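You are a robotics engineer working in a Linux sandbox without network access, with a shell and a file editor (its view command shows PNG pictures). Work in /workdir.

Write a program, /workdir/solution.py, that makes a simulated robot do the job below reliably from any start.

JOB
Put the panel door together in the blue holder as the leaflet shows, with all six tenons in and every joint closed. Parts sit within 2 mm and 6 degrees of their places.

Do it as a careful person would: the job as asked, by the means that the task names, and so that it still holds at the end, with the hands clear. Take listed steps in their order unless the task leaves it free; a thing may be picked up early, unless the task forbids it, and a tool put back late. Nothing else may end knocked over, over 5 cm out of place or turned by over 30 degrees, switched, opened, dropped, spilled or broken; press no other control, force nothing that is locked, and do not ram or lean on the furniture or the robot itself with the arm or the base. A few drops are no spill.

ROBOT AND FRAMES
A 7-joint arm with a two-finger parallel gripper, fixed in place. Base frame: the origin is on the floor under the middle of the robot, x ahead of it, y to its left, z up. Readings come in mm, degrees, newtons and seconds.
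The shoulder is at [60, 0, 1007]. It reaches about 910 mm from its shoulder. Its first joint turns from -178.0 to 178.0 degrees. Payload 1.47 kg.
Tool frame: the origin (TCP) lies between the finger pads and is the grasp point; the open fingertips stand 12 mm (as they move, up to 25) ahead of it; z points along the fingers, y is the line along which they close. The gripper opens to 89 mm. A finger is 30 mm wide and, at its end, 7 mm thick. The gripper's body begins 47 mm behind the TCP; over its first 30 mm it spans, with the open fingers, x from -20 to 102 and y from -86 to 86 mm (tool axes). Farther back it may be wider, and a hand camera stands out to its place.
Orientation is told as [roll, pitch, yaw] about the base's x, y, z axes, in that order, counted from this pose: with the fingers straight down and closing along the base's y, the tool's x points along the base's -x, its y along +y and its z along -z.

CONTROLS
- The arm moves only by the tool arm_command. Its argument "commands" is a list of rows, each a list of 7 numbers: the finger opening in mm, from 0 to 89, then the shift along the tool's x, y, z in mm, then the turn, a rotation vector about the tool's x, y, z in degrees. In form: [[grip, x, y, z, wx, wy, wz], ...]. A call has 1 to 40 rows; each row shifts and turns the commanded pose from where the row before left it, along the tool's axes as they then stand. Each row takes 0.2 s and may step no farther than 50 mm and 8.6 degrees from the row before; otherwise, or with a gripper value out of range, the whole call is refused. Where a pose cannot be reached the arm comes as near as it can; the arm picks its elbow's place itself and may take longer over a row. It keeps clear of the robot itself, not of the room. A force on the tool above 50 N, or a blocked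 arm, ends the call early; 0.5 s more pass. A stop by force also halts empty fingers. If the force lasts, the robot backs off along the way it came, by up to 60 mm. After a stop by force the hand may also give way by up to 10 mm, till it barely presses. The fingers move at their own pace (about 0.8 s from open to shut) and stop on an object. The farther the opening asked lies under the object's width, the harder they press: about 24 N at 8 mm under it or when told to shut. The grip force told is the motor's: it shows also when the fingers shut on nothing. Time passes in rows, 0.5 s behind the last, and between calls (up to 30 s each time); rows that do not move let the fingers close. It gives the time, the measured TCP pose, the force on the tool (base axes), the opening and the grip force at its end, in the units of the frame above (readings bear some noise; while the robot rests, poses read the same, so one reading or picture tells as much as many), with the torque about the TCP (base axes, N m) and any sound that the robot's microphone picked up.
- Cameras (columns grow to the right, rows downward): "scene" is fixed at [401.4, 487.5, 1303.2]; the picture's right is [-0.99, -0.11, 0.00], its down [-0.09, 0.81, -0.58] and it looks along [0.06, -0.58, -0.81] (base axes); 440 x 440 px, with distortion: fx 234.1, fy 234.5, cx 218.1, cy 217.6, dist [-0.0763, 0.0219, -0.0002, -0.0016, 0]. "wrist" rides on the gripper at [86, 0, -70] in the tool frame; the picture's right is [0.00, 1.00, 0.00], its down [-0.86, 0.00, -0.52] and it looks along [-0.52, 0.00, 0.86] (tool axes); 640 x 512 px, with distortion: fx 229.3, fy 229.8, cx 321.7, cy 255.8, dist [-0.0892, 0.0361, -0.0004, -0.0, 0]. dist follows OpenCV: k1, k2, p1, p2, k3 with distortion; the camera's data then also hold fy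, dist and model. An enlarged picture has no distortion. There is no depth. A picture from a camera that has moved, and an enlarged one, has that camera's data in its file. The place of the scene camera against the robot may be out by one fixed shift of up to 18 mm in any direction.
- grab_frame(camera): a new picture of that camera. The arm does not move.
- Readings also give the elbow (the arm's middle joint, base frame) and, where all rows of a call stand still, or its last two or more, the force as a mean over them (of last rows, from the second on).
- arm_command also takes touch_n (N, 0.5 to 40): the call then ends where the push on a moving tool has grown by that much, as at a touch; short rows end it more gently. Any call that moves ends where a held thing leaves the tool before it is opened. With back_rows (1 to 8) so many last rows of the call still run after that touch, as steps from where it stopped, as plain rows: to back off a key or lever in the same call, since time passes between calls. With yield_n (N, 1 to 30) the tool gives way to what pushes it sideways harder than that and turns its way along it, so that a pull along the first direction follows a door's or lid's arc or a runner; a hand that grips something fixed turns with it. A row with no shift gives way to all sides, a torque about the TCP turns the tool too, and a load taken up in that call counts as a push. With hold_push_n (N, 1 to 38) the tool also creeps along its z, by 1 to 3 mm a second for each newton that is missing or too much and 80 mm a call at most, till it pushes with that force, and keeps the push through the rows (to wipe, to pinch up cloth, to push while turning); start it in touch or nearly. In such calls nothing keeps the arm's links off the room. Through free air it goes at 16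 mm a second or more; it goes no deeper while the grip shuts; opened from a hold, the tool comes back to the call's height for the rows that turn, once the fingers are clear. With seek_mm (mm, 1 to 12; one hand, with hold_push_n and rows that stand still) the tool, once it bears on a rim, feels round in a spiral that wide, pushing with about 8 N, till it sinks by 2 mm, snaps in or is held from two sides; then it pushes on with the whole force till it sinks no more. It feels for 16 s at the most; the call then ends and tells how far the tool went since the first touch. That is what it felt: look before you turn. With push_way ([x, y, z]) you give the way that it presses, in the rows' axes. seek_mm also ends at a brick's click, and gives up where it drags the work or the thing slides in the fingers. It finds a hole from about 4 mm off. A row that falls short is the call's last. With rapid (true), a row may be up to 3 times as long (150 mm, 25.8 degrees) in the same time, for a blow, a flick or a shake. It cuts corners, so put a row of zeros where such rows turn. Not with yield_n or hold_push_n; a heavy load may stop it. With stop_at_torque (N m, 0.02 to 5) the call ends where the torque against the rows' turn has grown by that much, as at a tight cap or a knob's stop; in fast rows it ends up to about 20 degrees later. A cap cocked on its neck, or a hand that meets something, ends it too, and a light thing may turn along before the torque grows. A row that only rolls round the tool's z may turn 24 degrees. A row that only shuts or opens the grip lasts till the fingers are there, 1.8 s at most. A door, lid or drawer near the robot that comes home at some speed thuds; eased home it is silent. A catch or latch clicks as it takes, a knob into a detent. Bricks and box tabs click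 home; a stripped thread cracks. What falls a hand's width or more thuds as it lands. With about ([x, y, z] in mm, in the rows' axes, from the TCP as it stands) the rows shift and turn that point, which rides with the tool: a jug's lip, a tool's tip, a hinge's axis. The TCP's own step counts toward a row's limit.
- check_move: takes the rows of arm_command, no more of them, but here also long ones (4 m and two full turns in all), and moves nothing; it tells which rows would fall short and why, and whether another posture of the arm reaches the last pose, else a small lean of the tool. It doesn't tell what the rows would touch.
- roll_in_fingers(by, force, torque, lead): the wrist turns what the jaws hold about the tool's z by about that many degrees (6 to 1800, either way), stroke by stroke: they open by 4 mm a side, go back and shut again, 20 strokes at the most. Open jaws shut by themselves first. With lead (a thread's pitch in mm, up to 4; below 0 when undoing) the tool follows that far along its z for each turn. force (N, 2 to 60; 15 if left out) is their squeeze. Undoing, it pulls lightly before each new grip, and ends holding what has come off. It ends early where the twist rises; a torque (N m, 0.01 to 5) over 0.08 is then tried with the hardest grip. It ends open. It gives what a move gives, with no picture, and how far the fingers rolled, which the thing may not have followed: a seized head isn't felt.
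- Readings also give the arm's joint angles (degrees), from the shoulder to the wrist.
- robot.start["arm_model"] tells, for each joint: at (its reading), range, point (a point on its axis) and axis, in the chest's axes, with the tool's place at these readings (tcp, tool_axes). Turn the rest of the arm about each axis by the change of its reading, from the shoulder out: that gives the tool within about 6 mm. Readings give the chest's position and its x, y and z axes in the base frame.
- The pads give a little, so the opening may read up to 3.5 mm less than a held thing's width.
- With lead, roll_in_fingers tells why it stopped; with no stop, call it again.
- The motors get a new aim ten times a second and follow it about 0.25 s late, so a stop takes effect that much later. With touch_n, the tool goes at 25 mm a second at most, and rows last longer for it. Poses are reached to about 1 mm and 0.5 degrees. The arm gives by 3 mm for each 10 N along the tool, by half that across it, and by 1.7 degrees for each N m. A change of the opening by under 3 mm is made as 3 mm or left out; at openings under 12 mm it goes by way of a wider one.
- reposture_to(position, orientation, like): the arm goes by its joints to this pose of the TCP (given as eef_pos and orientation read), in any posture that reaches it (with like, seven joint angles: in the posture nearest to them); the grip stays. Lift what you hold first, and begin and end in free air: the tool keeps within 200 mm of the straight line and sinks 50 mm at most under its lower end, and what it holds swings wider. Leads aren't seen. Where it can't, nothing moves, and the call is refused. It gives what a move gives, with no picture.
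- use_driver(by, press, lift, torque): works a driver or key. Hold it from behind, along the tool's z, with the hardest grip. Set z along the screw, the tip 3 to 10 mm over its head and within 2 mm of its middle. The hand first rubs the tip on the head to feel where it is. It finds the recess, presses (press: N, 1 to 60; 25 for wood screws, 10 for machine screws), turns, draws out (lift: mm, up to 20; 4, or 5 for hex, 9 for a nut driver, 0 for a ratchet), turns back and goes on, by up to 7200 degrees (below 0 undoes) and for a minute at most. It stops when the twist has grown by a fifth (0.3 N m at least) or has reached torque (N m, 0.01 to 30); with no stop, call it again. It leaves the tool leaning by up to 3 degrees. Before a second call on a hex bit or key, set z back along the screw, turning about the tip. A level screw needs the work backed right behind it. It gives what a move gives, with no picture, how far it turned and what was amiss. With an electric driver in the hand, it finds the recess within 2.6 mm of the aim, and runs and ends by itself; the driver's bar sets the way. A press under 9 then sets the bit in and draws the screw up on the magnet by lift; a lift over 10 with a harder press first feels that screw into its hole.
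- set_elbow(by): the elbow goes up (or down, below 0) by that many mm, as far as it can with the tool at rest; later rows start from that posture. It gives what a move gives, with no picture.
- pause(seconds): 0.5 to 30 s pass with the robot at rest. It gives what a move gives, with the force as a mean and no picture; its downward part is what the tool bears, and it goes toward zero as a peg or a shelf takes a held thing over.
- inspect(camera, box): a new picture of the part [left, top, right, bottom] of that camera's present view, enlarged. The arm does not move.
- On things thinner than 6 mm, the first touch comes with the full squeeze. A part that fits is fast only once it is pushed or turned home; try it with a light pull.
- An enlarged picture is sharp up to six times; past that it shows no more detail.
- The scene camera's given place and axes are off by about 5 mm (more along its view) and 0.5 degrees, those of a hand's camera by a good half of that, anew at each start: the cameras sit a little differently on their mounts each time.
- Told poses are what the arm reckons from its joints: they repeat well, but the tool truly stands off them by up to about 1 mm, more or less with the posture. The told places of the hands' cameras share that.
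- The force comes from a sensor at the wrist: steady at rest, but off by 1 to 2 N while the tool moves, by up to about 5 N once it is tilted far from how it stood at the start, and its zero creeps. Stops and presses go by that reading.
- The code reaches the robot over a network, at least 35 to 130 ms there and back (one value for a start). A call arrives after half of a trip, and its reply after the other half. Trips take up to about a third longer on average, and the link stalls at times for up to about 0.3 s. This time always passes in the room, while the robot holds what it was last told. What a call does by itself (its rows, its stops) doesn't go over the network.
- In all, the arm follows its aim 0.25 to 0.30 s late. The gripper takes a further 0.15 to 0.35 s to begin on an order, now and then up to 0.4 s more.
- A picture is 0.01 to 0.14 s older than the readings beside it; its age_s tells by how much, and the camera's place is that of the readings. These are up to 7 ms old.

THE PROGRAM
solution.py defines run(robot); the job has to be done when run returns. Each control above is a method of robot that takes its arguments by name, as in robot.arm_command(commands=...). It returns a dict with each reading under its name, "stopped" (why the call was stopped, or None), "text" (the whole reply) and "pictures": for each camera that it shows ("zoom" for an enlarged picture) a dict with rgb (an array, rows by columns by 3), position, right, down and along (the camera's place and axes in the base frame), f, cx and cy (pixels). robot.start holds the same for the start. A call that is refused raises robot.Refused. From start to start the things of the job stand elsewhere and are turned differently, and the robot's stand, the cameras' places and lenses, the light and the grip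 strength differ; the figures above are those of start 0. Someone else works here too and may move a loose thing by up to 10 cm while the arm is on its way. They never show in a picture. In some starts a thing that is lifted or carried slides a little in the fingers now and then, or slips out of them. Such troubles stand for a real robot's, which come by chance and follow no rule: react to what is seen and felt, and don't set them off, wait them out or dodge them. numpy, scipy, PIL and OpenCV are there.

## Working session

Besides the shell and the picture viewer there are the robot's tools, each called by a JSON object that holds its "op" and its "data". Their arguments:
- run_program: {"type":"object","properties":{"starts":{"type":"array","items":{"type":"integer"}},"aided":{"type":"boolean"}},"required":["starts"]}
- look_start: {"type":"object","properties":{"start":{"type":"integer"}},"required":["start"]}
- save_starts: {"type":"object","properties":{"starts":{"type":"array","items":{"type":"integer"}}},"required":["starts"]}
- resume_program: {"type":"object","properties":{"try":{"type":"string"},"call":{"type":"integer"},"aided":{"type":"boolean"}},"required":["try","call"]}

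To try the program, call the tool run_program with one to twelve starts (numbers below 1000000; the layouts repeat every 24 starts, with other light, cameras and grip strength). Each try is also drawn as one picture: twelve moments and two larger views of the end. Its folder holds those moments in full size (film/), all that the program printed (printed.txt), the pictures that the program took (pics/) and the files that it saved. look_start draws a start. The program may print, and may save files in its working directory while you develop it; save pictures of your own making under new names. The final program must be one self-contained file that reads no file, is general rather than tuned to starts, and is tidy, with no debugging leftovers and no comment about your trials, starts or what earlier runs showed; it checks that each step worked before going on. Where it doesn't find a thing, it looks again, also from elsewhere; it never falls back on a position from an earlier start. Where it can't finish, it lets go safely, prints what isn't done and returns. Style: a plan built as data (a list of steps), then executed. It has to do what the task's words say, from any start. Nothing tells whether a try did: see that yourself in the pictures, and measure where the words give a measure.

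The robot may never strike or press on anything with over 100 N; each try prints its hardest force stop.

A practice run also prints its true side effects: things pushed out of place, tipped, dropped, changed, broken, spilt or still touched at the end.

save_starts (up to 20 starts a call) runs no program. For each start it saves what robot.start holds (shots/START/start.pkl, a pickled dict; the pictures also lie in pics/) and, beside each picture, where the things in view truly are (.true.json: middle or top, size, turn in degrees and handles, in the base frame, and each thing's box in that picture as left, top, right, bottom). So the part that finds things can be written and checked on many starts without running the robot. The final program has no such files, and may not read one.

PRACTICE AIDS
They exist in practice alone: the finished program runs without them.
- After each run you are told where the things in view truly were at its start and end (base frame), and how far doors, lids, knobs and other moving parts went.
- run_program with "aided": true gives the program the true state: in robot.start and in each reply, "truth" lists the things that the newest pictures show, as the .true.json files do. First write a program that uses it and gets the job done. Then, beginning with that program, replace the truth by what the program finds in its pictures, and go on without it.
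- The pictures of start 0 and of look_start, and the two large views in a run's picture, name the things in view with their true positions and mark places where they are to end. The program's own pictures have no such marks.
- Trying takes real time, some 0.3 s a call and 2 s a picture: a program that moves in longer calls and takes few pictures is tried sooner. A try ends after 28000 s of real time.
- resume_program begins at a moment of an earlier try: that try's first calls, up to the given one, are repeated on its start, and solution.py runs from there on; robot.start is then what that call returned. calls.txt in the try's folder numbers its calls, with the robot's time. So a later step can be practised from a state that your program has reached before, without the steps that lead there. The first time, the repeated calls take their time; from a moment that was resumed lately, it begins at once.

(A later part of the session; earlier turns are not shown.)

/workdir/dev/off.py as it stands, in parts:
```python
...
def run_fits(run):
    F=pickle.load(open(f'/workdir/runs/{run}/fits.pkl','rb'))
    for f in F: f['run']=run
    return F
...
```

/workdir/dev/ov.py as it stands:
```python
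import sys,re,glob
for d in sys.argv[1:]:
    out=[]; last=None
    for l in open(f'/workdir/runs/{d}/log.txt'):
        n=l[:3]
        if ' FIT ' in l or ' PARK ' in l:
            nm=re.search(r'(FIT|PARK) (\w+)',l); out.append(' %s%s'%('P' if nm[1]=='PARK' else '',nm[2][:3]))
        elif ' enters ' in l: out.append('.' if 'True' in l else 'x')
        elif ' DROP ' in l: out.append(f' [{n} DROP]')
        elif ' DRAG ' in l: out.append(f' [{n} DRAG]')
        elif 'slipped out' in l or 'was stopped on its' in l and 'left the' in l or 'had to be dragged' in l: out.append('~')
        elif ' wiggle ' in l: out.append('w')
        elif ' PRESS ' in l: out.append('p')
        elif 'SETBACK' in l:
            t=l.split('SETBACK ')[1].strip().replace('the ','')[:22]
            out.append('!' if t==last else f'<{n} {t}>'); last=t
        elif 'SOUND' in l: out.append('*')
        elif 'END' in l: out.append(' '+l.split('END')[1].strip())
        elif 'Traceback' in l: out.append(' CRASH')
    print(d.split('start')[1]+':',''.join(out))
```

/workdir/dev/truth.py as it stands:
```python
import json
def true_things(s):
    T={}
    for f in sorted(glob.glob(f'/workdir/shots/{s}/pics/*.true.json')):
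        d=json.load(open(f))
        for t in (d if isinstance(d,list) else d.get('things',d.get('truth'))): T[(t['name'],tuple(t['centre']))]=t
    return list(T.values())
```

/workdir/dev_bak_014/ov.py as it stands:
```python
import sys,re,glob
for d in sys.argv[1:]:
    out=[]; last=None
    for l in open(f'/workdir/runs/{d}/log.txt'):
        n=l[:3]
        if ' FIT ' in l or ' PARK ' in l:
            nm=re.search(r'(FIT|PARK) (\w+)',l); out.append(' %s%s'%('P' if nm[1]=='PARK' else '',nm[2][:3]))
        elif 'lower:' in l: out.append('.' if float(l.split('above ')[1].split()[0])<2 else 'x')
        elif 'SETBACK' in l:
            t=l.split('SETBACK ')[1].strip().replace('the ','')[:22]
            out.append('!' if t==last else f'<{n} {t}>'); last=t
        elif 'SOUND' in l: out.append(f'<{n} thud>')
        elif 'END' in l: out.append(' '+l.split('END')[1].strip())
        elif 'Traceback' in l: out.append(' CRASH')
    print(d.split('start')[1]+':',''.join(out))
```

```bash
cd /workdir/dev; python ov.py 017_start48 017_start49 017_start53 017_start54 017_start55 017_start66 017_start67 017_start68 017_start70 017_start71; cat lg.sh; cat st.py
```

```text
48:  sti. ten. ten. ten [121 DROP]~ tenwwww. end. Pend. mid. end [246 DROP]~ end. pan<328 panel does not go in>! pan.p panwwwxwwwxwwwxwwwxwwwxwwwx!. panwwwxwwwxwwwxwwwxwwwxwwwx!. panwwwxwwwxwwwxwwwxwwwxwwwx!. panwwwxwwwxwwwxwwwxwwwxwwwx!. panwwwxwwwxwwwxwwwxwwwxwwwx!. panwwwxwwwxwwwxwwwxwwwxwwwx!. real 3555 cpu 283
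49:  sti [066 DROP]~ ten. tenw. ten. mid [164 DROP]~ Pend. Pmid. end<230 arm was stopped on its>!!!! real 767 cpu 117
53:  stiww.w.w.w. ten [110 DROP]*~ ten. ten [186 DROP]*~ ten. ten. Pmid. end [278 DROP]*~ Pend. end. mid. end. pan.p pan [432 DROP]*~<460 no panel can be taken >!!!! real 1775 cpu 302
54:  sti. ten [089 DROP]~ tenwwwxwwwx.p ten [176 DROP]*~ ten. ten. mid. end.<294 no end rail is in sigh>!!!!! real 1332 cpu 240
55:  sti. ten [090 DROP]~ ten. ten. ten [218 DROP]~ ten. end<336 end rail is not where > end<426 there is no room for a> end! end! end! end! real 2752 cpu 887
66:  sti~~ stiw. ten. ten [139 DROP]~ ten. ten [203 DROP]~ ten. end [259 DROP]*~ end. mid. end. pan.p pan.p ten. ten [445 DROP]*~ ten. ten. sti.p real 1961 cpu 281
67:  sti [058 DROP]~~ ten. ten [113 DROP]~ ten. ten. mid. end [246 DROP]~ end. end<304 a part has been moved> end. pan.p pan [385 DROP]*~<413 no panel can be taken >!!!! real 1765 cpu 366
68:  sti [058 DROP]~ stiwww. tenw. ten. tenw. mid. end. end. pan. panwwwwwwxwwwxwwwx.<321 panel did not stay in ><357 no end rail is in sigh> ten*<426 arm was stopped on its>! ten! ten<563 tenon was missed> ten! ten<711 a part has been moved> real 3762 cpu 1215
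70:  stiw. ten. ten [102 DROP]~ ten. tenwwwxw. end [200 DROP]~ end. end. mid. pan.p pan.p ten [364 DROP]*~ Pten. ten. ten. ten. sti.p real 1800 cpu 230
71:  sti [058 DROP]~~ ten<083 a part has been moved> tenwwwx<132 tenon does not go in>. ten [173 DROP]~ tenwwwxwwwx.p ten. ten. mid [340 DROP]*~ mid. end. end. pan.p pan<513 a part has been moved> pan.p ten<617 tenon was missed> ten [714 DROP]~ Psti. ten<802 there is no free way f>!!!!! real 3004 cpu 791
#!/bin/bash
# lg.sh run from to [grep -v pattern]
awk -v a=$2 -v b=$3 '$1+0>=a && $1+0<=b' /workdir/runs/$1/log.txt | grep -v -E "${4:-zzzz}" | sed -E 's/ +/ /g; s/\[ /[/g; s/stopped in row/row/' | cut -c1-${W:-170}
from off import *
class R:
    class Refused(Exception): pass
SH={s.name:s for s in KIT}; SEATS=[q for st in PLAN for q in st.seats]
def joiner(start):
    r=R(); r.start=pickle.load(open(f'/workdir/shots/{start%24}/start.pkl','rb')); return Joiner(r)
def restore(run,n=None):
    S=pickle.load(open(f'/workdir/runs/{run}/states.pkl','rb')); s=S[-1] if n is None else [s for s in S if s['n']>=n][0]
    j=joiner(int(run.split('start')[1])); W=j.place; W.holder,W.leaflet=s['holder'],s['leaflet']; j.arm.aim=s['aim']
    W.parts=[Part(SH[n],p,None if i is None else SEATS[i]) for n,p,i in s['parts']]; return j
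def why(j,part):
    P=j.planner; G=grasps_of(part.shape); c=P.posture_costs(part.shape,part.pose,LIFT); ok=np.nonzero(np.isfinite(c))[0]
    tools=part.pose@np.array([g.tool for g in G]); print(part.shape.name,part.pose[:3,3],'long axis',part.pose[:3,2],'grasps',len(G),'lean ok',(lean_of(tools)<62).sum(),'reach ok',len(ok))
    obs=j.place.obstacles(part); t=[P.tightness(tools[i],G[i],obs,LIFT) for i in ok]; good=ok[np.isfinite(t)] if len(ok) else []
    print('  free',len(good),sorted(set((int(G[i].width),int(lean_of(tools[i]))) for i in good)))
    if len(ok) and not len(good):
        best=max(ok,key=lambda i:P.room(tools[i],hand_boxes(G[i].opening),obs)); print('  best room',P.room(tools[best],hand_boxes(G[best].opening),obs),G[best].width,lean_of(tools[best]))
        print('  ',[(s.name,round(hand_boxes(G[best].opening).at(tools[best]).clearance(s.solid.at(p)),1)) for s,p in j.place.things(part) if hand_boxes(G[best].opening).at(tools[best]).clearance(s.solid.at(p))<3])
def view_at(j,run,call,opening=89):
    fn=pic_files(run)[call]; d=json.load(open(fn[:-4]+'.json')); d['rgb']=cv2.imread(fn)[:,:,::-1].copy(); d['call']=call
    F=first_meta(run); told=frame(np.c_[d['right'],d['down'],d['along']],d['position'])
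    if d['rgb'].shape[:2]==(512,640) and 'dist' in d: tool=told@F
    else:
        m=[v for f in run_fits(run) for v in f['views'] if v[0].get('call')==call]; return run_view(run,*m[0],j.camera)
    return View(d,tool,opening,j.camera)
@cache
def first_meta(run):
    m,tool,_=run_fits(run)[0]['views'][0]; return inverse(frame(np.c_[m['right'],m['down'],m['along']],m['position']))@tool
def wide_calls(run,a,b): return [int(l.split()[0]) for l in open(f'/workdir/runs/{run}/calls.txt') if 'grab_frame' in l and a<=int(l.split()[0])<=b]
_restore=restore
def restore(run,n=None):
    S=pickle.load(open(f'/workdir/runs/{run}/states.pkl','rb')); s=S[-1] if n is None else [s for s in S if s['n']>=n][0]
    j=_restore(run,n); j.camera.mount=s['mount']; j.camera.board_tint=s['tint']; return j
def crop(v,p,r=30,scale=4):
    u=v.project(np.array([p],float))[0].round().astype(int); im=np.pad(v.rgb,((r,r),(r,r),(0,0)))
    u=np.clip(u,0,np.array(v.rgb.shape[1::-1])-1); c=im[u[1]:u[1]+2*r,u[0]:u[0]+2*r]
    return cv2.resize((255*(c[:,:,::-1]/255.)**0.7).astype(np.uint8),None,fx=scale,fy=scale,interpolation=cv2.INTER_CUBIC)
def dry(j):
    j.fit_part=lambda p,t,s: print('  FIT',p.shape.name,t.grasp.width,lean_of(p.pose@t.grasp.tool).round(),lean_of(t.tool).round(),t.grasp.contact,'%.1f'%t.cost)
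    j.park=lambda p,t: print('  PARK',p.shape.name,t.grasp.width,lean_of(p.pose@t.grasp.tool).round(),lean_of(t.tool).round(),t.goal[:3,3],t.goal[2,:3],'%.1f'%t.cost)
    j.drag=lambda p,t,w: print('  DRAG',p.shape.name,lean_of(t).round(),w)
    t0=time.time()
    try: j.advance(j.next_seats())
    except Setback as e:
        if 'dragged' not in str(e): print('  ',e,'%.0fs'%(time.time()-t0))
```

```bash
cd /workdir/dev; W=190 ./lg.sh 017_start48 285 470 'zzz' | head -120
```

```text
285 593 TRUTH end rail [706. -69. 875.] {'yaw': 90.0, 'tilt': 0}
285 593 lower: above 14.10 off [0.56 0.12] dF [0.3 0.3 0.2] dT [-0.06 0.06 -0.01]
286 594 TRUTH end rail [706. -69. 871.] {'yaw': 90.0, 'tilt': 0}
286 594 lower: above 9.80 off [0.26 0.12] dF [0.3 -0.1 0.1] dT [-0.05 -0.01 0.01]
286 594 enters True
287 597 TRUTH end rail [706. -69. 862.] {'yaw': 90.0, 'tilt': 1}
287 597 lower: above 0.40 off [1.23 0.15] dF [-1.7 0.6 10.5] dT [-0.26 0.09 0.01]
290 600 fit release end rail [290] [0.11 0.4 0.39 -0.28 0.21 0.27] sup 1.00 n 235
290 600 released [-0.4 0.11 0.39]
290 600 FIT panel@[683.1 -219.3 817.1] yaw-90 tilt2.1 -> [75. 0. 101.5] w6 lean 45/45 cost 4.1 [23.69 0. 51.61]
294 611 fit measure_seat assembly [292, 294] [-1.02 -0.56 -0.15 0.09 0.01 0.08] sup 0.77 n 690
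299 621 fit refit panel [296, 299] [0.92 0.1 0.32 0.15 0.05 -0.01] sup 0.96 n 564
299 621 fit refit panel [296, 299] [-0.13 -1.36 -0.03 1.06 -0. -0.02] sup 0.98 n 710
299 621 fit examine panel [296] [0.06 -0.06 -0.05 -0.01 0.01 0.02] sup 0.98 n 359
299 621 fit examine panel [299] [-0.08 0.05 -0.17 0.01 -0. -0.01] sup 0.97 n 351
303 629 TRUTH door panel [683. -233. 831.] {'yaw': -90.0, 'tilt': 2}
303 629 picked gap 6.1 F [-1.3 -1.3 -1.7] q [14. 41. -31. 86. -31. 53. 99.]
304 637 TRUTH door panel [706. 20. 993.] {'yaw': 90.0, 'tilt': 1}
306 637 fit measure_grip panel [305, 306] [-0.2 0.11 -0.17 0.05 0. -0.01] sup 0.83 n 605
306 637 fit measure_grip panel [305, 306] [0.15 0.04 10.38 0.08 0.01 -0.01] sup 0.83 n 600
307 638 stop: row 3: touch [0.3 1. 1.4] gap 6.1
307 638 settled [1.05 -0.29 18.14] [0.02 -0.03 0.03]
310 639 fit measure_grip panel [309, 310] [-0.24 -0.32 0.57 0.06 -0.01 0.03] sup 0.82 n 607
310 639 fit measure_grip panel [309, 310] [0. -0.36 11.5 0.02 0.01 0.03] sup 0.84 n 602
310 639 fit measure_grip panel [309, 310] [-4.41 -0.33 0.89 0.03 -0.29 0.05] sup 0.89 n 597
311 641 stop: row 3: touch [0.1 1.1 1.2] gap 6.1
311 641 settled [-0.18 3.53 18.98] [0.01 -0.22 -0.09]
312 642 TRUTH door panel [706. 16. 992.] {'yaw': 90.0, 'tilt': 1}
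314 642 fit measure_grip panel [313, 314] [-0.49 -0.06 0.68 0.02 -0. -0.01] sup 0.88 n 612
314 642 fit measure_grip panel [313, 314] [-0.71 -0.05 12.01 0.04 0.03 -0.01] sup 0.87 n 610
314 642 fit measure_grip panel [313, 314] [-0.98 -0.06 -0.46 0.05 0.23 -0.02] sup 0.87 n 606
315 644 stop: row 3: touch [-0.1 1.2 1.4] gap 6.1
315 644 settled [-0.05 1.52 19.26] [-0.11 0.08 -0.1 ]
318 645 fit measure_grip panel [317, 318] [0.07 0.11 -0.64 -0.04 -0.01 0.01] sup 0.88 n 608
318 645 fit measure_grip panel [317, 318] [-0.16 0.14 10.65 -0.01 -0. 0.01] sup 0.86 n 595
318 645 fit measure_grip panel [317, 318] [0.26 0.12 -0.27 -0.03 -1.21 0.03] sup 0.87 n 603
319 647 stop: row 3: touch [-0.1 1.4 1.5] gap 6.1
319 647 settled [0.17 -2.44 18.32] [-0.08 0.37 -0.08]
322 648 fit measure_grip panel [321, 322] [0.05 0.08 0.31 -0.05 -0.01 0.02] sup 0.86 n 609
322 648 fit measure_grip panel [321, 322] [-0.14 0.11 11.7 -0.02 0. 0.02] sup 0.86 n 600
322 648 fit measure_grip panel [321, 322] [0.22 0.08 0.68 -0.05 -0.88 0.03] sup 0.85 n 605
323 650 stop: row 3: touch [-0.3 0.2 1.7] gap 6.1
323 650 settled [-0.65 0.81 18.93] [0.07 0.16 -0.05]
326 650 fit measure_grip panel [325, 326] [0.24 -0.08 0.02 -0.02 -0.01 -0.03] sup 0.86 n 611
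326 650 fit measure_grip panel [325, 326] [0. -0.08 11.29 -0.02 0. -0.02] sup 0.87 n 604
326 650 fit measure_grip panel [325, 326] [0.77 -0.09 1.31 -0.03 -2.1 -0.03] sup 0.88 n 601
327 653 stop: row 3: touch [-0.1 0.5 2.2] gap 6.1
327 653 settled [2.66 -0.97 20.24] [-0.23 -1.54 -0.01]
328 654 TRUTH door panel [704. 20. 990.] {'yaw': 90.0, 'tilt': 4}
328 654 SETBACK the panel does not go in
330 663 TRUTH door panel [683. -234. 824.] {'yaw': -90.0, 'tilt': 6}
332 663 fit measure_grip panel [331, 332] [0.44 0.52 -0.41 -0.05 0.03 0.01] sup 0.74 n 591
332 663 fit measure_grip panel [331, 332] [0.11 0.24 10.56 -0.02 0.04 0.01] sup 0.75 n 590
333 664 stop: row 3: touch [-1.6 -0.9 -1.9] gap 6.1
333 664 settled [0.52 1.12 14.83] [0.12 -0.79 0.04]
334 665 TRUTH door panel [683. -234. 828.] {'yaw': -90.0, 'tilt': 5}
336 665 fit measure_grip panel [335, 336] [0.49 -0.11 -0.65 0.05 0.04 0.07] sup 0.75 n 589
336 665 fit measure_grip panel [335, 336] [-0.3 -1.04 -11.19 0.03 0.04 0. ] sup 0.78 n 432
336 665 fit measure_grip panel [335, 336] [0.62 -0.08 -0.18 0.1 3.13 0.03] sup 0.76 n 605
337 667 stop: row 4: touch [-0.6 -0.5 -2.1] gap 6.1
337 667 settled [0.64 0.31 13.68] [-0.25 0.14 -0.27]
340 668 fit measure_grip panel [339, 340] [0.06 0.12 1.12 0.04 0.03 0.07] sup 0.76 n 593
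340 668 fit measure_grip panel [339, 340] [-0.06 -0.86 -11.21 -0.01 0.03 0.02] sup 0.81 n 435
340 668 fit measure_grip panel [339, 340] [-0.28 0.11 0.53 0.05 2.78 0.04] sup 0.77 n 609
341 670 TRUTH door panel [683. -233. 821.] {'yaw': -90.0, 'tilt': 3}
341 670 stop: row 4: touch [-0.6 -0.5 -1.9] gap 6.1
341 670 settled [-0.01 0.67 12.39] [-0.12 0.08 -0.08]
344 671 fit measure_grip panel [343, 344] [0.03 0.09 -0.01 0.06 0.02 0.02] sup 0.76 n 596
344 671 fit measure_grip panel [343, 344] [-0.19 -0.16 11.37 0.07 0.03 0.02] sup 0.77 n 597
344 671 fit measure_grip panel [343, 344] [-0.15 0.09 -0.39 0.08 1.72 -0.01] sup 0.75 n 608
345 673 stop: row 4: touch [-0.8 -1. -2.1] gap 6.1
345 673 settled [0.4 -1.69 10.97] [-0.17 0.09 -0.2 ]
346 674 TRUTH door panel [683. -230. 829.] {'yaw': -90.0, 'tilt': 3}
348 674 fit measure_grip panel [347, 348] [0.19 0.05 -0.59 0.06 0.02 -0.1 ] sup 0.79 n 593
348 674 fit measure_grip panel [347, 348] [-0.1 -0.21 10.61 0.04 0.03 -0.11] sup 0.81 n 594
348 674 fit measure_grip panel [347, 348] [0.19 0.05 -0.52 0.07 1.31 -0.13] sup 0.79 n 600
349 677 TRUTH door panel [683. -231. 819.] {'yaw': -90.0, 'tilt': 1}
349 677 stop: row 5: touch [-1.6 -0.8 -1.8] gap 6.1
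349 677 settled [-0.12 -1.51 8.18] [-0.31 0.11 -0.25]
352 678 fit measure_grip panel [351, 352] [-0.07 0.02 0.5 0.09 0.01 -0.01] sup 0.77 n 595
352 678 fit measure_grip panel [351, 352] [-0.27 -0.19 11.97 0.08 0.02 -0.01] sup 0.78 n 595
352 678 fit measure_grip panel [351, 352] [-0.14 0.01 0.36 0.09 0.44 -0.02] sup 0.77 n 596
353 680 stop: row 6: touch [-1.2 -0.6 -0.6] gap 6.1
353 680 settled [1.25 -0.37 7.68] [-0.13 -0.17 0.11]
354 681 SETBACK the panel does not go in
355 683 stop: row 4: touch [-0.7 -0.8 -1.2] gap 6.1
373 722 fit look_for panel [371, 373] [0.35 -0.29 0.68 1.61 -0.02 -0.1 ] sup 0.65 n 699
373 722 STOCK [706.03 81.4 758.83] True ['panel@[582.7 -219.6 817.6] yaw-90 tilt2.3', 'stile@[536. 81.3 768.8] yaw90 tilt180.0', 'panel@[683.3 -219. 818.5] yaw-90 tilt1.6'] 13
373 722 FIT panel@[582.7 -219.6 817.6] yaw-90 tilt2.3 -> [75. 0. 101.5] w6 lean 45/45 cost 4.1 [23.69 0. 51.61]
377 730 fit measure_seat assembly [375, 377] [-0.73 -0.46 -0.2 0.13 -0. -0.06] sup 0.80 n 693
382 741 fit refit panel [379, 382] [0.48 0.37 -0. 0.33 0.04 -0.07] sup 0.85 n 564
382 741 fit refit panel [379, 382] [-0.11 -1.11 -0.03 1.7 -0. -0.01] sup 0.88 n 647
382 741 fit examine panel [379] [0.03 -0.03 -0.05 0. 0.01 0.03] sup 0.89 n 359
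382 741 fit examine panel [382] [-0.06 0.06 -0.1 0.02 0. -0.04] sup 0.86 n 287
386 749 TRUTH door panel [583. -220. 853.] {'yaw': -90.0, 'tilt': 2}
386 749 picked gap 6.1 F [-1. -1.4 -1.1] q [27. 24. -44. 113. -41. 44. 107.]
387 757 TRUTH door panel [706. 7. 1014.] {'yaw': 90.0, 'tilt': 0}
389 757 fit measure_grip panel [388, 389] [-0.82 0.13 0.53 0.02 -0. 0.07] sup 0.92 n 608
389 757 fit measure_grip panel [388, 389] [-1.02 0.15 11.85 0.04 0.03 0.08] sup 0.91 n 601
390 760 TRUTH door panel [706. 6. 995.] {'yaw': 90.0, 'tilt': 0}
393 763 settled [-0.48 0.2 0.48] [0.03 -0.03 -0.07]
394 765 TRUTH door panel [706. 7. 988.] {'yaw': 90.0, 'tilt': 0}
394 765 lower: above 128.49 off [-0.13 0.38] dF [-0.3 -0.1 0.3] dT [-0.04 -0.02 0.01]
395 766 lower: above 125.39 off [-0.26 0.48] dF [-0.6 -0.3 0.6] dT [-0.06 -0.03 0.01]
395 766 enters True
396 775 TRUTH door panel [706. 6. 866.] {'yaw': 90.0, 'tilt': 0}
397 777 TRUTH door panel [706. 6. 861.] {'yaw': 90.0, 'tilt': 0}
397 777 stop: row 6: touch [-0.7 0.4 2.3] gap 6.1
397 777 lower: above 1.39 off [0.36 0.28] dF [-0.7 -0.7 1.6] dT [0.04 0.01 0.06]
400 780 fit release panel [400] [0.18 -0.03 2.65 0.01 -0.03 0.02] sup 0.93 n 271
400 780 released [0.02 0.18 2.65]
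400 780 PRESS panel@[705.9 7.1 860.1] yaw90 tilt0.1
403 787 FIT panel@[683.3 -219. 818.5] yaw-90 tilt1.6 -> [-75. 0. 101.5] w6 lean 30/30 cost 1.5 [-2.55 0. 50.02]
407 791 fit measure_seat assembly [405, 407] [-0.12 -0.19 -0.01 0.08 0.02 -0.02] sup 0.74 n 749
412 802 fit refit panel [409, 412] [-1.1 0.18 -0.38 0.02 -0.11 0. ] sup 0.88 n 536
412 802 fit refit panel [409, 412] [-0.31 -1.05 -0.01 0.74 -0. 0.01] sup 0.89 n 701
412 802 fit examine panel [409] [0.14 0.02 -0.23 0.03 0.02 0.03] sup 0.88 n 353
412 802 fit examine panel [412] [-0.34 -0.04 0.11 -0.05 -0.04 -0.02] sup 0.92 n 348
416 810 TRUTH door panel [683. -230. 853.] {'yaw': -90.0, 'tilt': 1}
416 810 picked gap 6.1 F [-1.4 -1. -0.8] q [24. 45. -48. 84. 4. 55. 76.]
```

```bash
cd /workdir/dev; python v1.py 017/48:306:0:0 017/48:306:1:0 017/48:389:0:0 017/48:389:1:0 017/48:412:0:1 017/48:412:1:1; cat v1.py | head -30
```

```text
from off import *
ims=[]
for a in sys.argv[1:]:
    run,c,*rest=a.split(':'); run=run if 'start' in run else '%s_start%s'%tuple(run.split('/')); which=int(rest[0]) if rest else -1
    F=[f for f in run_fits(run) if f['n']==int(c)]; f=F[int(rest[1]) if len(rest)>1 else 0]; shape,views,screens=unpack_fit(f)
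    im=draw(views[which],[(shape,f['result'])],1,screens=screens); cv2.putText(im,'%s %s %.2f'%(a,f['who'],f['support']),(5,15),0,0.5,(0,255,255)); ims.append(im)
cv2.imwrite('/tmp/a.png',tile(ims,2 if len(ims)<5 else 3))
```

View /tmp/a.png

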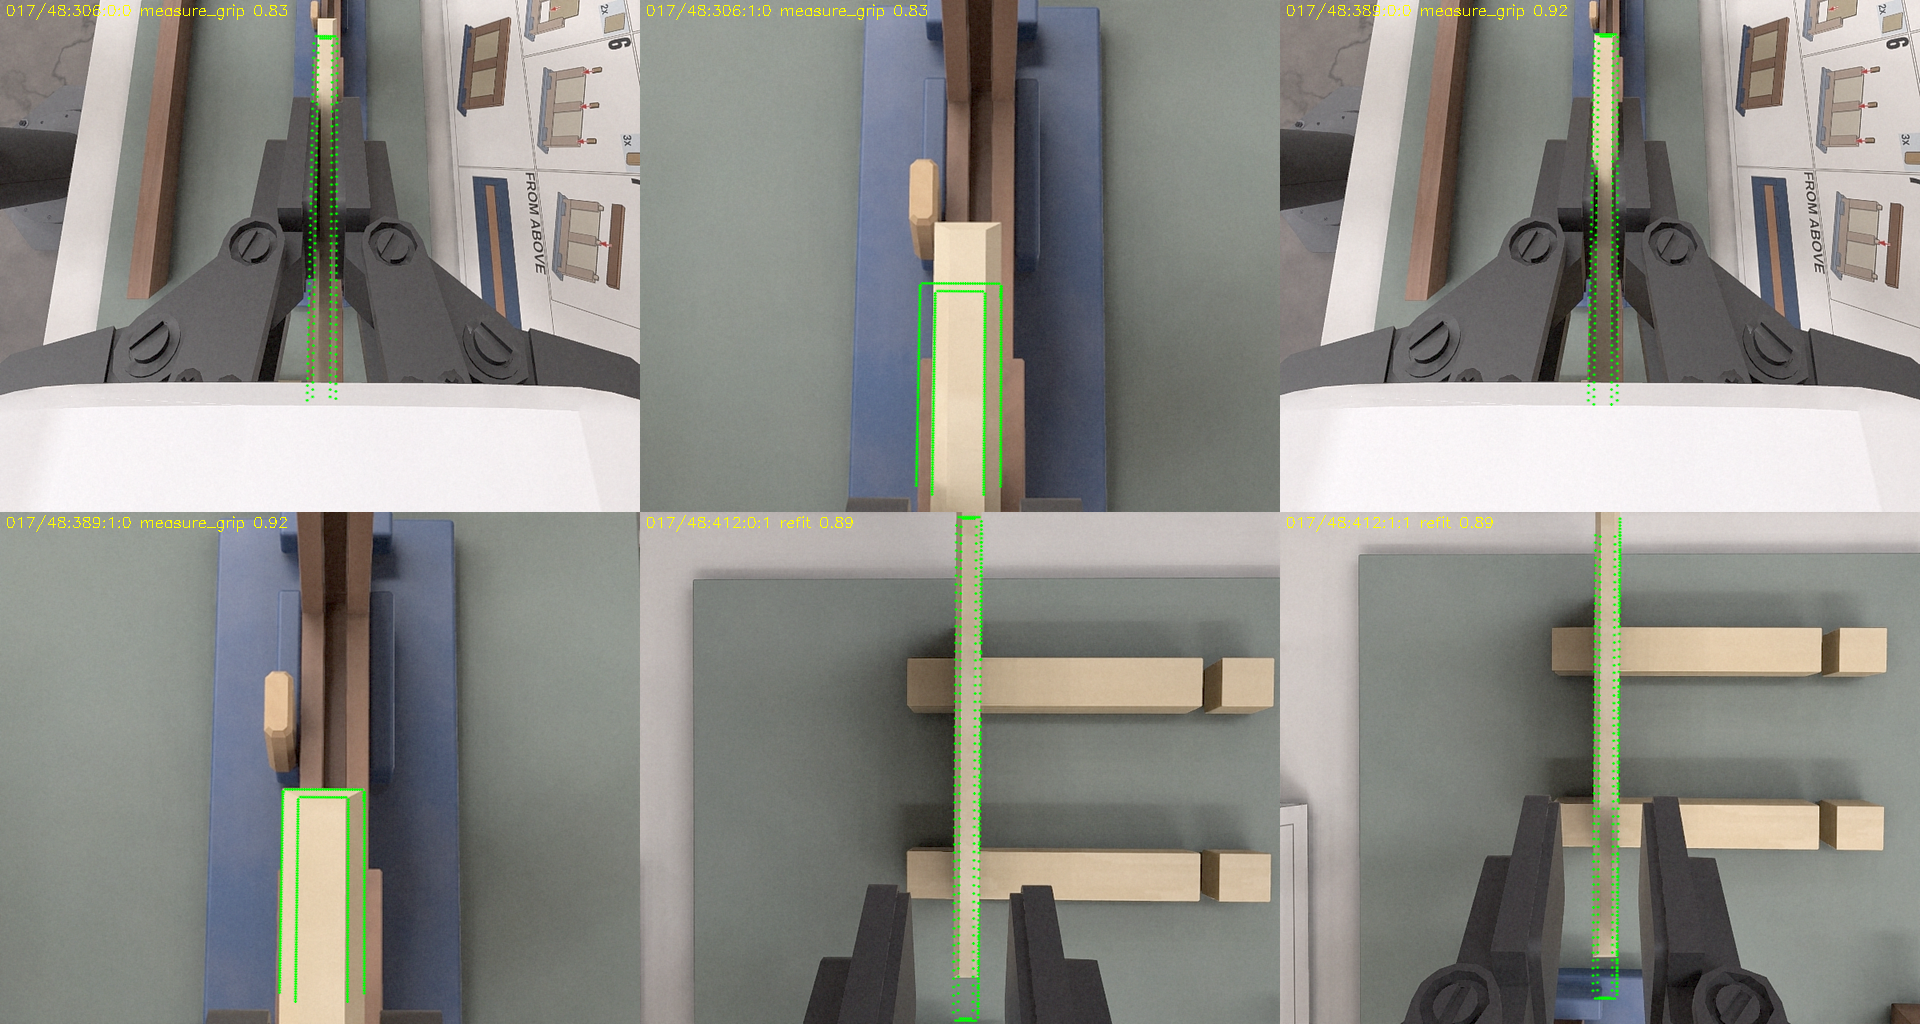

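```bash
cd /workdir/dev; W=200 ./lg.sh 017_start49 160 240 'votes|fit (examine|measure_grip)' | head -60; grep -n -E "^ *(229|230|231) " ../runs/017_start49/calls.txt | cut -c1-300
```

```text
163 334 TRUTH middle rail [751. 438. 847.] {'yaw': -78.0, 'tilt': 0}
163 334 picked gap 40.0 F [1.2 -0.7 -1.8] q [31. 62. 9. 45. -26. 47. 36.]
164 338 TRUTH middle rail [715. 107. 905.] {'yaw': -89.0, 'tilt': 1}
164 338 DROP middle rail row 13 of 15 [714.94 107.1 905.63]
165 340 TRUTH middle rail [726. 108. 876.] {'yaw': -88.0, 'tilt': 12}
166 341 TRUTH middle rail [796. 143. 761.] {'yaw': -56.0, 'tilt': 97}
168 344 SETBACK the middle rail slipped out of the fingers
184 382 fit look_for middle rail [182, 184] [-1.02 -1.14 1.42 0.73 -0.26 -0.07] sup 0.15 n 700
184 382 fit refit middle rail [176, 178, 180] [0. 0.01 -0.02 -0.02 -0.01 -0.07] sup 0.96 n 751
188 394 STOCK [705.69 80.78 758.91] True ['panel@[682.6 -220.6 816.2] yaw-90 tilt2.2', 'panel@[582.3 -220.6 817.5] yaw-90 tilt2.1', 'stile@[535.5 80.8 768.9] yaw90 tilt180.0', 'end rail@[644.7 449. 81
188 394 PARK end rail@[870.7 352.2 793.1] yaw-4 tilt54.0 -> [506.04 -199.47 768.91] w20 lean 51/15 cost 2.4
193 408 fit refit end rail [190, 193] [0.38 -0.94 0.3 -0.1 0.55 0.51] sup 0.98 n 343
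197 416 TRUTH end rail [870. 351. 827.] {'yaw': -4.0, 'tilt': 54}
197 416 picked gap 20.0 F [1.3 -0.7 -2. ] q [21. 72. 17. 48. -77. 34. 82.]
198 423 TRUTH end rail [505. -199. 804.] {'yaw': -106.0, 'tilt': 90}
200 426 TRUTH end rail [506. -199. 786.] {'yaw': -88.0, 'tilt': 89}
203 429 settled [0.5 0.5 -0.41] [0.17 0.05 -0.12]
204 431 TRUTH end rail [507. -199. 779.] {'yaw': -76.0, 'tilt': 89}
204 431 lower: above 9.53 off [0.23 0.31] dF [0.2 0. 0. ] dT [-0.02 -0.02 -0.02]
205 432 lower: above 5.43 off [0.23 0.51] dF [0.1 -0.3 -0.1] dT [0.01 -0.04 -0.02]
205 432 enters True
206 434 TRUTH end rail [507. -199. 770.] {'yaw': -56.0, 'tilt': 89}
206 434 stop: row 4: touch [0. 0.3 0.3] gap 20.0
206 434 lower: above 0.23 off [0.23 0.21] dF [-0.6 0. 1.5] dT [0.03 -0.09 -0.01]
209 437 fit release end rail [209] [0.45 0.42 0.49 -0.39 0.5 0.06] sup 1.00 n 128
209 437 released [0.64 -0.05 -0.45]
209 437 PARK middle rail@[796.8 144.1 760.6] yaw-56 tilt97.3 -> [605.79 0.65 811.41] w40 lean 38/45 cost 6.3
214 448 fit refit middle rail [211, 214] [0.26 -1.06 -0.22 -0.38 -0.13 0.01] sup 1.00 n 195
218 457 TRUTH middle rail [796. 143. 797.] {'yaw': -56.0, 'tilt': 97}
218 457 picked gap 40.0 F [0.6 -1.3 -1.3] q [-16. 58. 34. 78. -9. 19. -28.]
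219 462 TRUTH middle rail [606. 0. 847.] {'yaw': 0.0, 'tilt': 179}
221 464 TRUTH middle rail [605. 1. 827.] {'yaw': 0.0, 'tilt': 180}
221 464 settled [-0.14 0.25 -0.37] [-0.11 0.07 0.06]
222 466 TRUTH middle rail [606. 1. 821.] {'yaw': 0.0, 'tilt': 180}
222 466 lower: above 9.75 off [0.24 0.36] dF [-0.1 0. -0.5] dT [-0.02 -0.06 0.01]
223 467 TRUTH middle rail [606. 1. 817.] {'yaw': 0.0, 'tilt': 180}
223 467 lower: above 5.95 off [0.14 0.16] dF [-0.1 0. -0.3] dT [-0.01 -0.04 -0. ]
223 467 enters True
224 469 TRUTH middle rail [606. 1. 812.] {'yaw': 0.0, 'tilt': 180}
224 469 stop: row 4: touch [0. 1.3 0.4] gap 40.0
224 469 lower: above 0.45 off [0.44 0.56] dF [-0.4 0.2 0.9] dT [0.04 -0.05 -0.01]
227 472 fit release middle rail [227] [0.69 -0.65 -0.45 0.2 -0.05 0.17] sup 1.00 n 98
227 472 released [0.69 0.65 0.45]
227 472 FIT end rail@[506.7 -199.5 768.5] yaw128 tilt90.0 -> [150. 0. 102.5] w20 lean 60/30 cost 2.8 [-8.18 0. -38.56]
229 480 fit measure_seat assembly [229] [-1.04 -1.4 0.15 0.07 0. -0.15] sup 0.95 n 307
230 484 SETBACK the arm was stopped on its way (None)
231 486 SETBACK the arm was stopped on its way (None)
232 487 SETBACK the arm was stopped on its way (None)
233 488 SETBACK the arm was stopped on its way (None)
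234 489 SETBACK the arm was stopped on its way (None)
235 490 END real 767 cpu 117
229:229 479.8 s inspect
230:230 484.4 s arm_command
231:231 485.9 s arm_command
```

```bash
cd /workdir/dev; grep -E "STOCK|SETBACK|DROP|PARK|DRAG|FIT" ../runs/017_start54/log.txt | cut -c1-420 | sed 's/panel@[^,]*,//g' | head -24; echo;  grep -E "STOCK|SETBACK|DROP|PARK|DRAG|FIT" ../runs/017_start55/log.txt | cut -c1-480 | sed 's/panel@[^,]*,//g' | head -24
```

```text
050   107 STOCK [655.23  31.83 758.55] True [' ' 'stile@[485.1  31.7 768.6] yaw90 tilt180.0', 'stile@[560.2  31.6 768.6] yaw90 tilt0.0', 'end rail@[481.5 459.3 802.1] yaw-115 tilt0.0', 'middle rail@[831.5 315.7 749.6] yaw90 tilt90.0', 'middle rail@[755.7 382.  811.1] yaw-82 tilt0.0'] 13
050   107 FIT stile@[560.2  31.6 768.6] yaw90 tilt0.0 -> [ 0.  0. 20.] w20 lean 0/0 cost 0.3 [0. 0. 6.]
077   151 FIT tenon@[524.7 365.8 765.6] yaw-90 tilt0.0 -> [ 0.   0.  39.5] w8 lean 0/0 cost 0.6 [ 0.  0. 12.]
089   174 DROP tenon row 7 of 13 [621.59 193.68 840.94]
093   179 SETBACK the tenon slipped out of the fingers
125   246 STOCK [655.23  31.83 758.55] True [' ' 'stile@[485.1  31.7 768.6] yaw90 tilt180.0', 'end rail@[481.5 459.3 802.1] yaw-115 tilt0.0', 'middle rail@[831.5 315.7 749.6] yaw90 tilt90.0', 'middle rail@[755.7 382.  811.1] yaw-82 tilt0.0'] 13
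125   246 FIT tenon@[469.7 315.5 766.2] yaw-90 tilt0.0 -> [ 0.   0.  39.5] w8 lean 0/0 cost 0.6 [ 0.  0. 12.]
164   329 FIT tenon@[524.9 315.7 765.8] yaw-90 tilt0.0 -> [150.    0.   39.5] w8 lean 0/0 cost 0.5 [ 0.  0. 12.]
176   362 DROP tenon row 13 of 29 [618.57 149.96 861.61]
180   366 SETBACK the tenon slipped out of the fingers
212   447 STOCK [655.23  31.83 758.55] True [' ' 'stile@[485.1  31.7 768.6] yaw90 tilt180.0', 'end rail@[481.5 459.3 802.1] yaw-115 tilt0.0', 'middle rail@[831.5 315.7 749.6] yaw90 tilt90.0', 'middle rail@[755.7 382.  811.1] yaw-82 tilt0.0'] 13
212   447 FIT tenon@[469.7 265.1 766.1] yaw-90 tilt0.0 -> [150.    0.   39.5] w8 lean 0/0 cost 0.6 [ 0.  0. 12.]
233   495 FIT tenon@[525.  265.3 765.8] yaw-90 tilt0.0 -> [-150.     0.    39.5] w8 lean 0/0 cost 0.5 [ 0.  0. 12.]
253   530 FIT middle rail@[755.7 382.  811.1] yaw-82 tilt0.0 -> [  0.    0.  102.5] w40 lean 30/30 cost 2.5 [ 0.   -0.65 38.22]
274   570 FIT end rail@[481.5 459.3 802.1] yaw-115 tilt0.0 -> [150.    0.  102.5] w20 lean 0/0 cost 0.3 [-0.  0. 48.]
294   609 SETBACK no end rail is in sight
310   642 STOCK [655.23  31.83 758.55] True [' ' 'stile@[485.1  31.7 768.6] yaw90 tilt180.0', 'middle rail@[831.5 315.7 749.6] yaw90 tilt90.0'] 13
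310   642 SETBACK no end rail is in sight
326   674 STOCK [655.23  31.83 758.55] True [' ' 'stile@[485.1  31.7 768.6] yaw90 tilt180.0', 'middle rail@[831.5 315.7 749.6] yaw90 tilt90.0'] 13
326   674 SETBACK no end rail is in sight
342   706 STOCK [655.23  31.83 758.55] True [' ' 'stile@[485.1  31.7 768.6] yaw90 tilt180.0', 'middle rail@[831.5 315.7 749.6] yaw90 tilt90.0'] 13
342   706 SETBACK no end rail is in sight
358   743 STOCK [655.23  31.83 758.55] True [' ' 'stile@[485.1  31.7 768.6] yaw90 tilt180.0', 'middle rail@[831.5 315.7 749.6] yaw90 tilt90.0'] 13
358   743 SETBACK no end rail is in sight

054   119 STOCK [655.65  80.45 758.61] True [' ' 'stile@[560.6  80.4 768.6] yaw90 tilt0.0', 'stile@[768.  359.7 749.6] yaw167 tilt90.0', 'middle rail@[712.8 298.5 811.1] yaw-170 tilt180.0', 'end rail@[425.3 498.8 802.2] yaw65 tilt0.0', 'end rail@[485.4 159.3 768.6] yaw129 tilt90.0'] 13
054   119 FIT stile@[560.6  80.4 768.6] yaw90 tilt0.0 -> [ 0.  0. 20.] w20 lean 0/0 cost 0.3 [0. 0. 6.]
078   162 FIT tenon@[470.3 414.4 767. ] yaw-90 tilt0.0 -> [150.    0.   39.5] w8 lean 0/0 cost 0.5 [ 0.  0. 12.]
090   193 DROP tenon row 2 of 28 [484.26 399.64 841.84]
094   198 SETBACK the tenon slipped out of the fingers
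166   416 STOCK [655.65  80.45 758.61] True [' ' 'stile@[768.  359.7 749.6] yaw167 tilt90.0', 'middle rail@[712.8 298.5 811.1] yaw-170 tilt180.0', 'end rail@[425.3 498.8 802.2] yaw65 tilt0.0', 'end rail@[485.4 159.3 768.6] yaw129 tilt90.0'] 12
166   416 FIT tenon@[525.5 414.5 766.9] yaw-90 tilt0.0 -> [150.    0.   39.5] w8 lean 0/0 cost 0.6 [ 0.  0. 12.]
186   469 FIT tenon@[470.5 364.5 767.3] yaw-90 tilt0.0 -> [ 0.   0.  39.5] w8 lean 0/0 cost 0.5 [ 0.  0. 12.]
206   508 FIT tenon@[525.5 364.5 767. ] yaw-90 tilt0.0 -> [-150.     0.    39.5] w8 lean 0/0 cost 0.5 [ 0.  0. 12.]
218   529 DROP tenon row 7 of 9 [636.04 255.66 861.23]
222   534 SETBACK the tenon slipped out of the fingers
306   799 STOCK [655.65  80.45 758.61] True [' ' 'stile@[768.  359.7 749.6] yaw167 tilt90.0', 'middle rail@[712.8 298.5 811.1] yaw-170 tilt180.0', 'end rail@[425.3 498.8 802.2] yaw65 tilt0.0', 'end rail@[485.4 159.3 768.6] yaw129 tilt90.0', 'tenon@[611.4 255.4 762.3] yaw89 tilt123.5'] 12
306   799 FIT tenon@[470.4 314.2 767.3] yaw-90 tilt0.0 -> [-150.     0.    39.5] w8 lean 0/0 cost 0.5 [ 0.  0. 12.]
329   839 FIT end rail@[485.4 159.3 768.6] yaw129 tilt90.0 -> [150.    0.  102.5] w20 lean 60/30 cost 3.0 [-8.18  0.   38.56]
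336   857 SETBACK the end rail is not where it was
424  1116 STOCK [655.65  80.45 758.61] True [' ' 'stile@[768.  359.7 749.6] yaw167 tilt90.0', 'middle rail@[712.8 298.5 811.1] yaw-170 tilt180.0', 'end rail@[425.3 498.8 802.2] yaw65 tilt0.0', 'tenon@[611.4 255.4 762.3] yaw89 tilt123.5', 'end rail@[485.3 179.3 768.6] yaw-122 tilt90.0'] 12
424  1116 FIT end rail@[485.3 179.3 768.6] yaw-122 tilt90.0 -> [150.    0.  102.5] w20 lean 60/30 cost 2.8 [ -7.31   0.   -35.99]
426  1131 SETBACK there is no room for a close look
487  1312 STOCK [655.65  80.45 758.61] True [' ' 'stile@[768.  359.7 749.6] yaw167 tilt90.0', 'middle rail@[712.8 298.5 811.1] yaw-170 tilt180.0', 'end rail@[425.3 498.8 802.2] yaw65 tilt0.0', 'tenon@[611.4 255.4 762.3] yaw89 tilt123.5', 'end rail@[485.3 179.3 768.6] yaw-122 tilt90.0'] 12
487  1312 FIT end rail@[485.3 179.3 768.6] yaw-122 tilt90.0 -> [150.    0.  102.5] w20 lean 60/30 cost 2.8 [ -7.31   0.   -35.99]
489  1326 SETBACK there is no room for a close look
550  1512 STOCK [655.65  80.45 758.61] True [' ' 'stile@[768.  359.7 749.6] yaw167 tilt90.0', 'middle rail@[712.8 298.5 811.1] yaw-170 tilt180.0', 'end rail@[425.3 498.8 802.2] yaw65 tilt0.0', 'tenon@[611.4 255.4 762.3] yaw89 tilt123.5', 'end rail@[485.3 179.3 768.6] yaw-122 tilt90.0'] 12
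550  1512 FIT end rail@[485.3 179.3 768.6] yaw-122 tilt90.0 -> [150.    0.  102.5] w20 lean 60/30 cost 2.8 [ -7.31   0.   -35.99]
552  1519 SETBACK there is no room for a close look
```

```bash
cd /workdir/dev; W=200 ./lg.sh 017_start55 1 54 | grep -v tenon | head -40; cat t9.py; cat off.py; python - <<'E'
from off import *
for f in run_fits('017_start55'):
    if f['n']<54 and f['who'] in('search','<listcomp>','find'): print(f['n'],f['who'],f['name'],f['result'][:3,3].round(),round(f['support'],2))
E
```

```text
024 40 fit look_for panel [22, 24] [0.68 -0.76 0.77 1.88 -0. -0.08] sup 0.98 n 706
024 40 fit look_for panel [22, 24] [0.47 -0.71 1.35 2.02 -0.02 -0.03] sup 0.88 n 693
024 40 fit refit stile [11, 13, 15] [0.07 0.05 0.16 0.12 0.01 -0.01] sup 0.99 n 769
024 40 fit refit stile [11, 13, 15] [-0.01 -0.16 -0.02 0. 0. -0. ] sup 0.99 n 768
024 40 fit refit stile [11, 13, 15] [2.25 0.1 -0.04 0.17 -0.02 0.03] sup 0.72 n 580
024 40 fit refit stile [11, 13, 15] [0.1 0.01 0.09 0. -0.05 0. ] sup 0.73 n 584
024 40 fit refit middle rail [11, 13, 15] [0.16 0.06 0.02 -0.05 0.1 0.02] sup 0.84 n 633
024 40 fit refit middle rail [11, 13, 15] [0.26 -0.07 0.17 0. -0.01 -0.3 ] sup 0.85 n 630
024 40 fit refit middle rail [11, 13, 15] [-0.01 -0.01 -0.05 -0.04 0.06 -0.08] sup 0.95 n 632
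024 40 fit refit middle rail [11, 13, 15] [0.01 0.05 0.04 0. -0. 0.02] sup 0.95 n 632
024 40 fit refit middle rail [11, 13, 15] [0.47 0.13 -0.09 -0. -0.04 -0.01] sup 0.74 n 431
024 40 fit refit middle rail [11, 13, 15] [0.06 -0.18 -0.03 -0.17 -0. 0. ] sup 0.74 n 430
026 71 fit slot_votes stile [26] [-0. -0.37 -1.19 -2.36 0. -0.01] sup 1.00 n 303
026 71 votes (106, np.int64(87))
026 71 votes (0, 0)
028 74 fit slot_votes stile [28] [-0. 0.19 -0.61 -2.6 0.02 0.01] sup 1.00 n 299
028 74 votes (106, np.int64(95))
028 74 votes (0, 0)
030 77 fit slot_votes stile [30] [0. 0. 0. -0. -0. 0.] sup 0.00 n 0
030 77 votes (0, 0)
030 77 votes (0, 0)
032 79 fit slot_votes stile [32] [0.02 -3.14 3.44 0.09 -0.11 0.44] sup 0.71 n 237
032 79 votes (0, 0)
032 79 votes (55, np.int64(1))
034 82 fit slot_votes stile [34] [0.01 -2.16 1.23 0.34 -0.33 0.36] sup 0.86 n 219
034 82 votes (0, 0)
034 82 votes (37, np.int64(2))
036 85 fit slot_votes middle rail [36] [-0.54 -1.42 1.96 0.16 -0.3 0.02] sup 0.84 n 350
036 85 votes (79, np.int64(78))
036 85 votes (32, np.int64(31))
038 88 fit slot_votes middle rail [38] [-1.12 1.08 3.48 -0.18 -0.11 0.26] sup 0.92 n 378
038 88 votes (83, np.int64(83))
038 88 votes (26, np.int64(24))
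040 91 fit slot_votes middle rail [40] [-0.39 0.15 -2.83 -0.18 0.28 -0.13] sup 0.93 n 446
040 91 votes (32, np.int64(29))
040 91 votes (92, np.int64(0))
042 94 fit slot_votes middle rail [42] [-1.7 0.45 -2.84 -0.22 -0.03 -0.34] sup 0.96 n 436
042 94 votes (85, np.int64(83))
042 94 votes (32, np.int64(1))
044 100 fit slot_votes middle rail [44] [3.35 1.1 -2.54 -0.12 -0.37 -1.58] sup 0.63 n 317
from st import *
exec(open('truth.py').read())
for run in sys.argv[1:]:
    j=restore(run,0); W=j.place; t0=time.time(); C=wide_calls(run,3,16); V=[view_at(j,run,c) for c in C]
    W.parts=[p for p in W.parts if p.shape in (TENON,PANEL)]; T=true_things(int(run.split('start')[1])%24); out=[]
    for shape in [STILE]*2+[MIDDLE_RAIL]*3:
        p=W.find(shape,V)
        if p is None: out.append('NONE'); continue
        W.parts.append(p); t=min(T,key=lambda t:np.linalg.norm(t['centre']-p.pose[:3,3]))
        out.append('%s%s'%(t['name'][5 if 'door' in t['name'] else 0],(p.pose[:3,3]-t['centre']).round().astype(int)))
    print(run,len(V),' '.join(out),'%.0fs'%(time.time()-t0),flush=True)
"""offline helpers"""
import pickle,sys,time,glob,os
for f in sorted(glob.glob('/workdir/dev/p[0-9]_*.py')):
    exec(compile(open(f).read(),f,'exec'))
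np.set_printoptions(precision=2,suppress=True,linewidth=170)
class Cam:
    def __init__(s): s.mount=np.eye(4)
def load(s,cam=None):
    o=pickle.load(open(f'/workdir/runs/010_start{s}/survey.pkl','rb')); cam=cam or Cam()
    tr={(t['name'],tuple(t['centre'])):t for x in o for t in (x[3] or [])}
    return [View(x[0],x[1],88.8,cam) for x in o],cam,list(tr.values())
def draw(view,items,scale=1,gamma=0.7,screens=Boxes()):
    im=(255*(view.rgb[:,:,::-1]/255.)**gamma).astype(np.uint8)
    im=cv2.resize(im,None,fx=scale,fy=scale,interpolation=cv2.INTER_CUBIC)
    for shape,pose in items:
        _,px,_,_=edge_points(shape,pose,view,screens,600)
        for u in (px+0.5)*scale-0.5: cv2.circle(im,tuple(np.rint(u*16).astype(int).tolist()),12,(0,255,0),-1,cv2.LINE_AA,4)
    return im
def rectify(view,pose,x0,x1,y0,y1,res):
    xs=np.arange(x0,x1,1/res); ys=np.arange(y1,y0,-1/res)
    P=np.stack([*np.meshgrid(xs,ys),np.zeros((len(ys),len(xs)))],-1)
    im=sample(view.rgb,view.project(carry(pose,P)))
    return (255*(im[:,:,::-1]/255.)**0.7).astype(np.uint8)
def ruler(im,x0,y1,res,step=10):
    im=im.copy(); h,w=im.shape[:2]
    for x in np.arange(np.ceil(x0/step)*step,x0+w/res,step):
        u=int(round((x-x0)*res)); cv2.line(im,(u,0),(u,h),(0,0,255) if x%(5*step) else (0,255,255),1) if x%(5*step)==0 else cv2.line(im,(u,0),(u,8),(0,0,255),1)
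        if x%(5*step)==0: cv2.putText(im,'%d'%x,(u+2,20),0,0.45,(0,255,255))
    for y in np.arange(np.floor(y1/step)*step,y1-h/res,-step):
        v=int(round((y1-y)*res)); cv2.line(im,(0,v),(w if y%(5*step)==0 else 8,v),(0,255,255),1)
        if y%(5*step)==0: cv2.putText(im,'%d'%y,(10,v-2),0,0.45,(0,255,255))
    return im
def edge_offsets(shape,cases,reach=4,minlen=0,thresh=0.0):
    """cases: (pose, views, screens). Prints per-edge least-squares offsets in the shape's frame."""
    acc={}
    for pose,views,screens in cases:
        for v in views:
            loc,px,n,own=edge_points(shape,pose,v,screens,1500)
            if len(loc)<4: continue
            J=np.stack([((v.project(carry(pose,loc+0.01*a))-px)*n).sum(1)/0.01 for a in np.eye(3)],1)
            pl,cl=edge_candidates(v,px,n,reach,1)
            for j,p,c,o in zip(J,pl[:,0],cl[:,0],own):
                if c>0.3: acc.setdefault(o,[]).append((*j,p))
    for o in sorted(acc):
        A=np.array(acc[o]); w=np.ones(len(A))
        if len(A)<12 or np.linalg.norm(shape.edges[o,1]-shape.edges[o,0])<minlen: continue
        for it in range(8):
            x=np.linalg.solve((A[:,:3].T*w)@A[:,:3]+1.0*np.eye(3),(A[:,:3].T*w)@A[:,3]); r=A[:,3]-A[:,:3]@x; w=1/(1+(r/0.6)**2)
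        if np.abs(x).max()>=thresh: print(shape.edges[o,0],shape.edges[o,1],'off',x,'n',len(A),'mad %.2f'%np.median(np.abs(r)))
def merged(*shapes):
    m=Shape('m',np.concatenate([s.edges for s in shapes]),[(0,1,0,1,0,1)]); m.solid=sum((s.solid for s in shapes[1:]),shapes[0].solid); return m
import json
def run_fits(run):
    F=pickle.load(open(f'/workdir/runs/{run}/fits.pkl','rb'))
    for f in F: f['run']=run
    return F
@cache
def pic_files(run):
    calls=[0]+[int(l.split()[0]) for l in open(f'/workdir/runs/{run}/calls.txt') if 'inspect' in l or 'grab_frame' in l]
    fs=sorted((f for f in glob.glob(f'/workdir/runs/{run}/pics/*.png') if 'scene' not in f),key=lambda f:int(os.path.basename(f).split('_')[0]))
    assert len(fs)==len(calls),(len(fs),len(calls))
    return dict(zip(calls,fs))
def run_view(run,meta,tool,opening,cam):
    pic=dict(meta); pic['rgb']=cv2.imread(pic_files(run)[meta.get('call',0)])[:,:,::-1].copy()
    return View(pic,tool,opening,cam)
def unpack_fit(f):
    cam=Cam(); cam.mount=f['mount']; cam.board_tint=f['tint']
    views=[run_view(f['run'],*v,cam) for v in f['views']]
    shape=Shape(f['name'],f['edges'],Boxes(*f['solid']))
    return shape,views,Boxes(*f['screens'])
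def tile(ims,cols):
    h=max(i.shape[0] for i in ims); w=max(i.shape[1] for i in ims)
    ims=[np.pad(i,((0,h-i.shape[0]),(0,w-i.shape[1]),(0,0))) for i in ims]
    while len(ims)%cols: ims.append(ims[0]*0)
    return np.vstack([np.hstack(ims[i:i+cols]) for i in range(0,len(ims),cols)])
def show_fits(F,calls,out,cols=2,scale=1,which=-1):
    ims=[]
    for c in calls:
        f=[f for f in F if f['n']==c][0]; shape,views,screens=unpack_fit(f)
        im=draw(views[which],[(shape,f['result'])],scale,screens=screens); cv2.putText(im,'%d %s'%(c,f['who']),(5,15),0,0.5,(0,255,255)); ims.append(im)
    cv2.imwrite(out,tile(ims,cols))
24 search stile [561.  80. 768.] 0.99
24 search stile [561.  18. 941.] 0.48
24 search stile [570.  81. 773.] 0.6
24 search stile [561.  80. 768.] 0.99
24 search stile [941. 284. 759.] 0.34
24 search stile [829. 335. 910.] 0.25
24 search stile [770. 359. 750.] 0.72
24 search stile [864. 330. 760.] 0.38
24 search middle rail [713. 299. 811.] 0.87
24 search middle rail [749. 326. 758.] 0.39
24 search middle rail [720. 349. 754.] 0.48
24 search middle rail [713. 299. 811.] 0.86
24 search middle rail [425. 499. 802.] 0.95
24 search middle rail [407. 519. 782.] 0.35
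24 search middle rail [409. 543. 776.] 0.43
24 search middle rail [425. 499. 802.] 0.95
24 search middle rail [483. 105. 809.] 0.43
24 search middle rail [486. 148. 768.] 0.75
24 search middle rail [477.  41. 769.] 0.59
24 search middle rail [485. 159. 768.] 0.72
```

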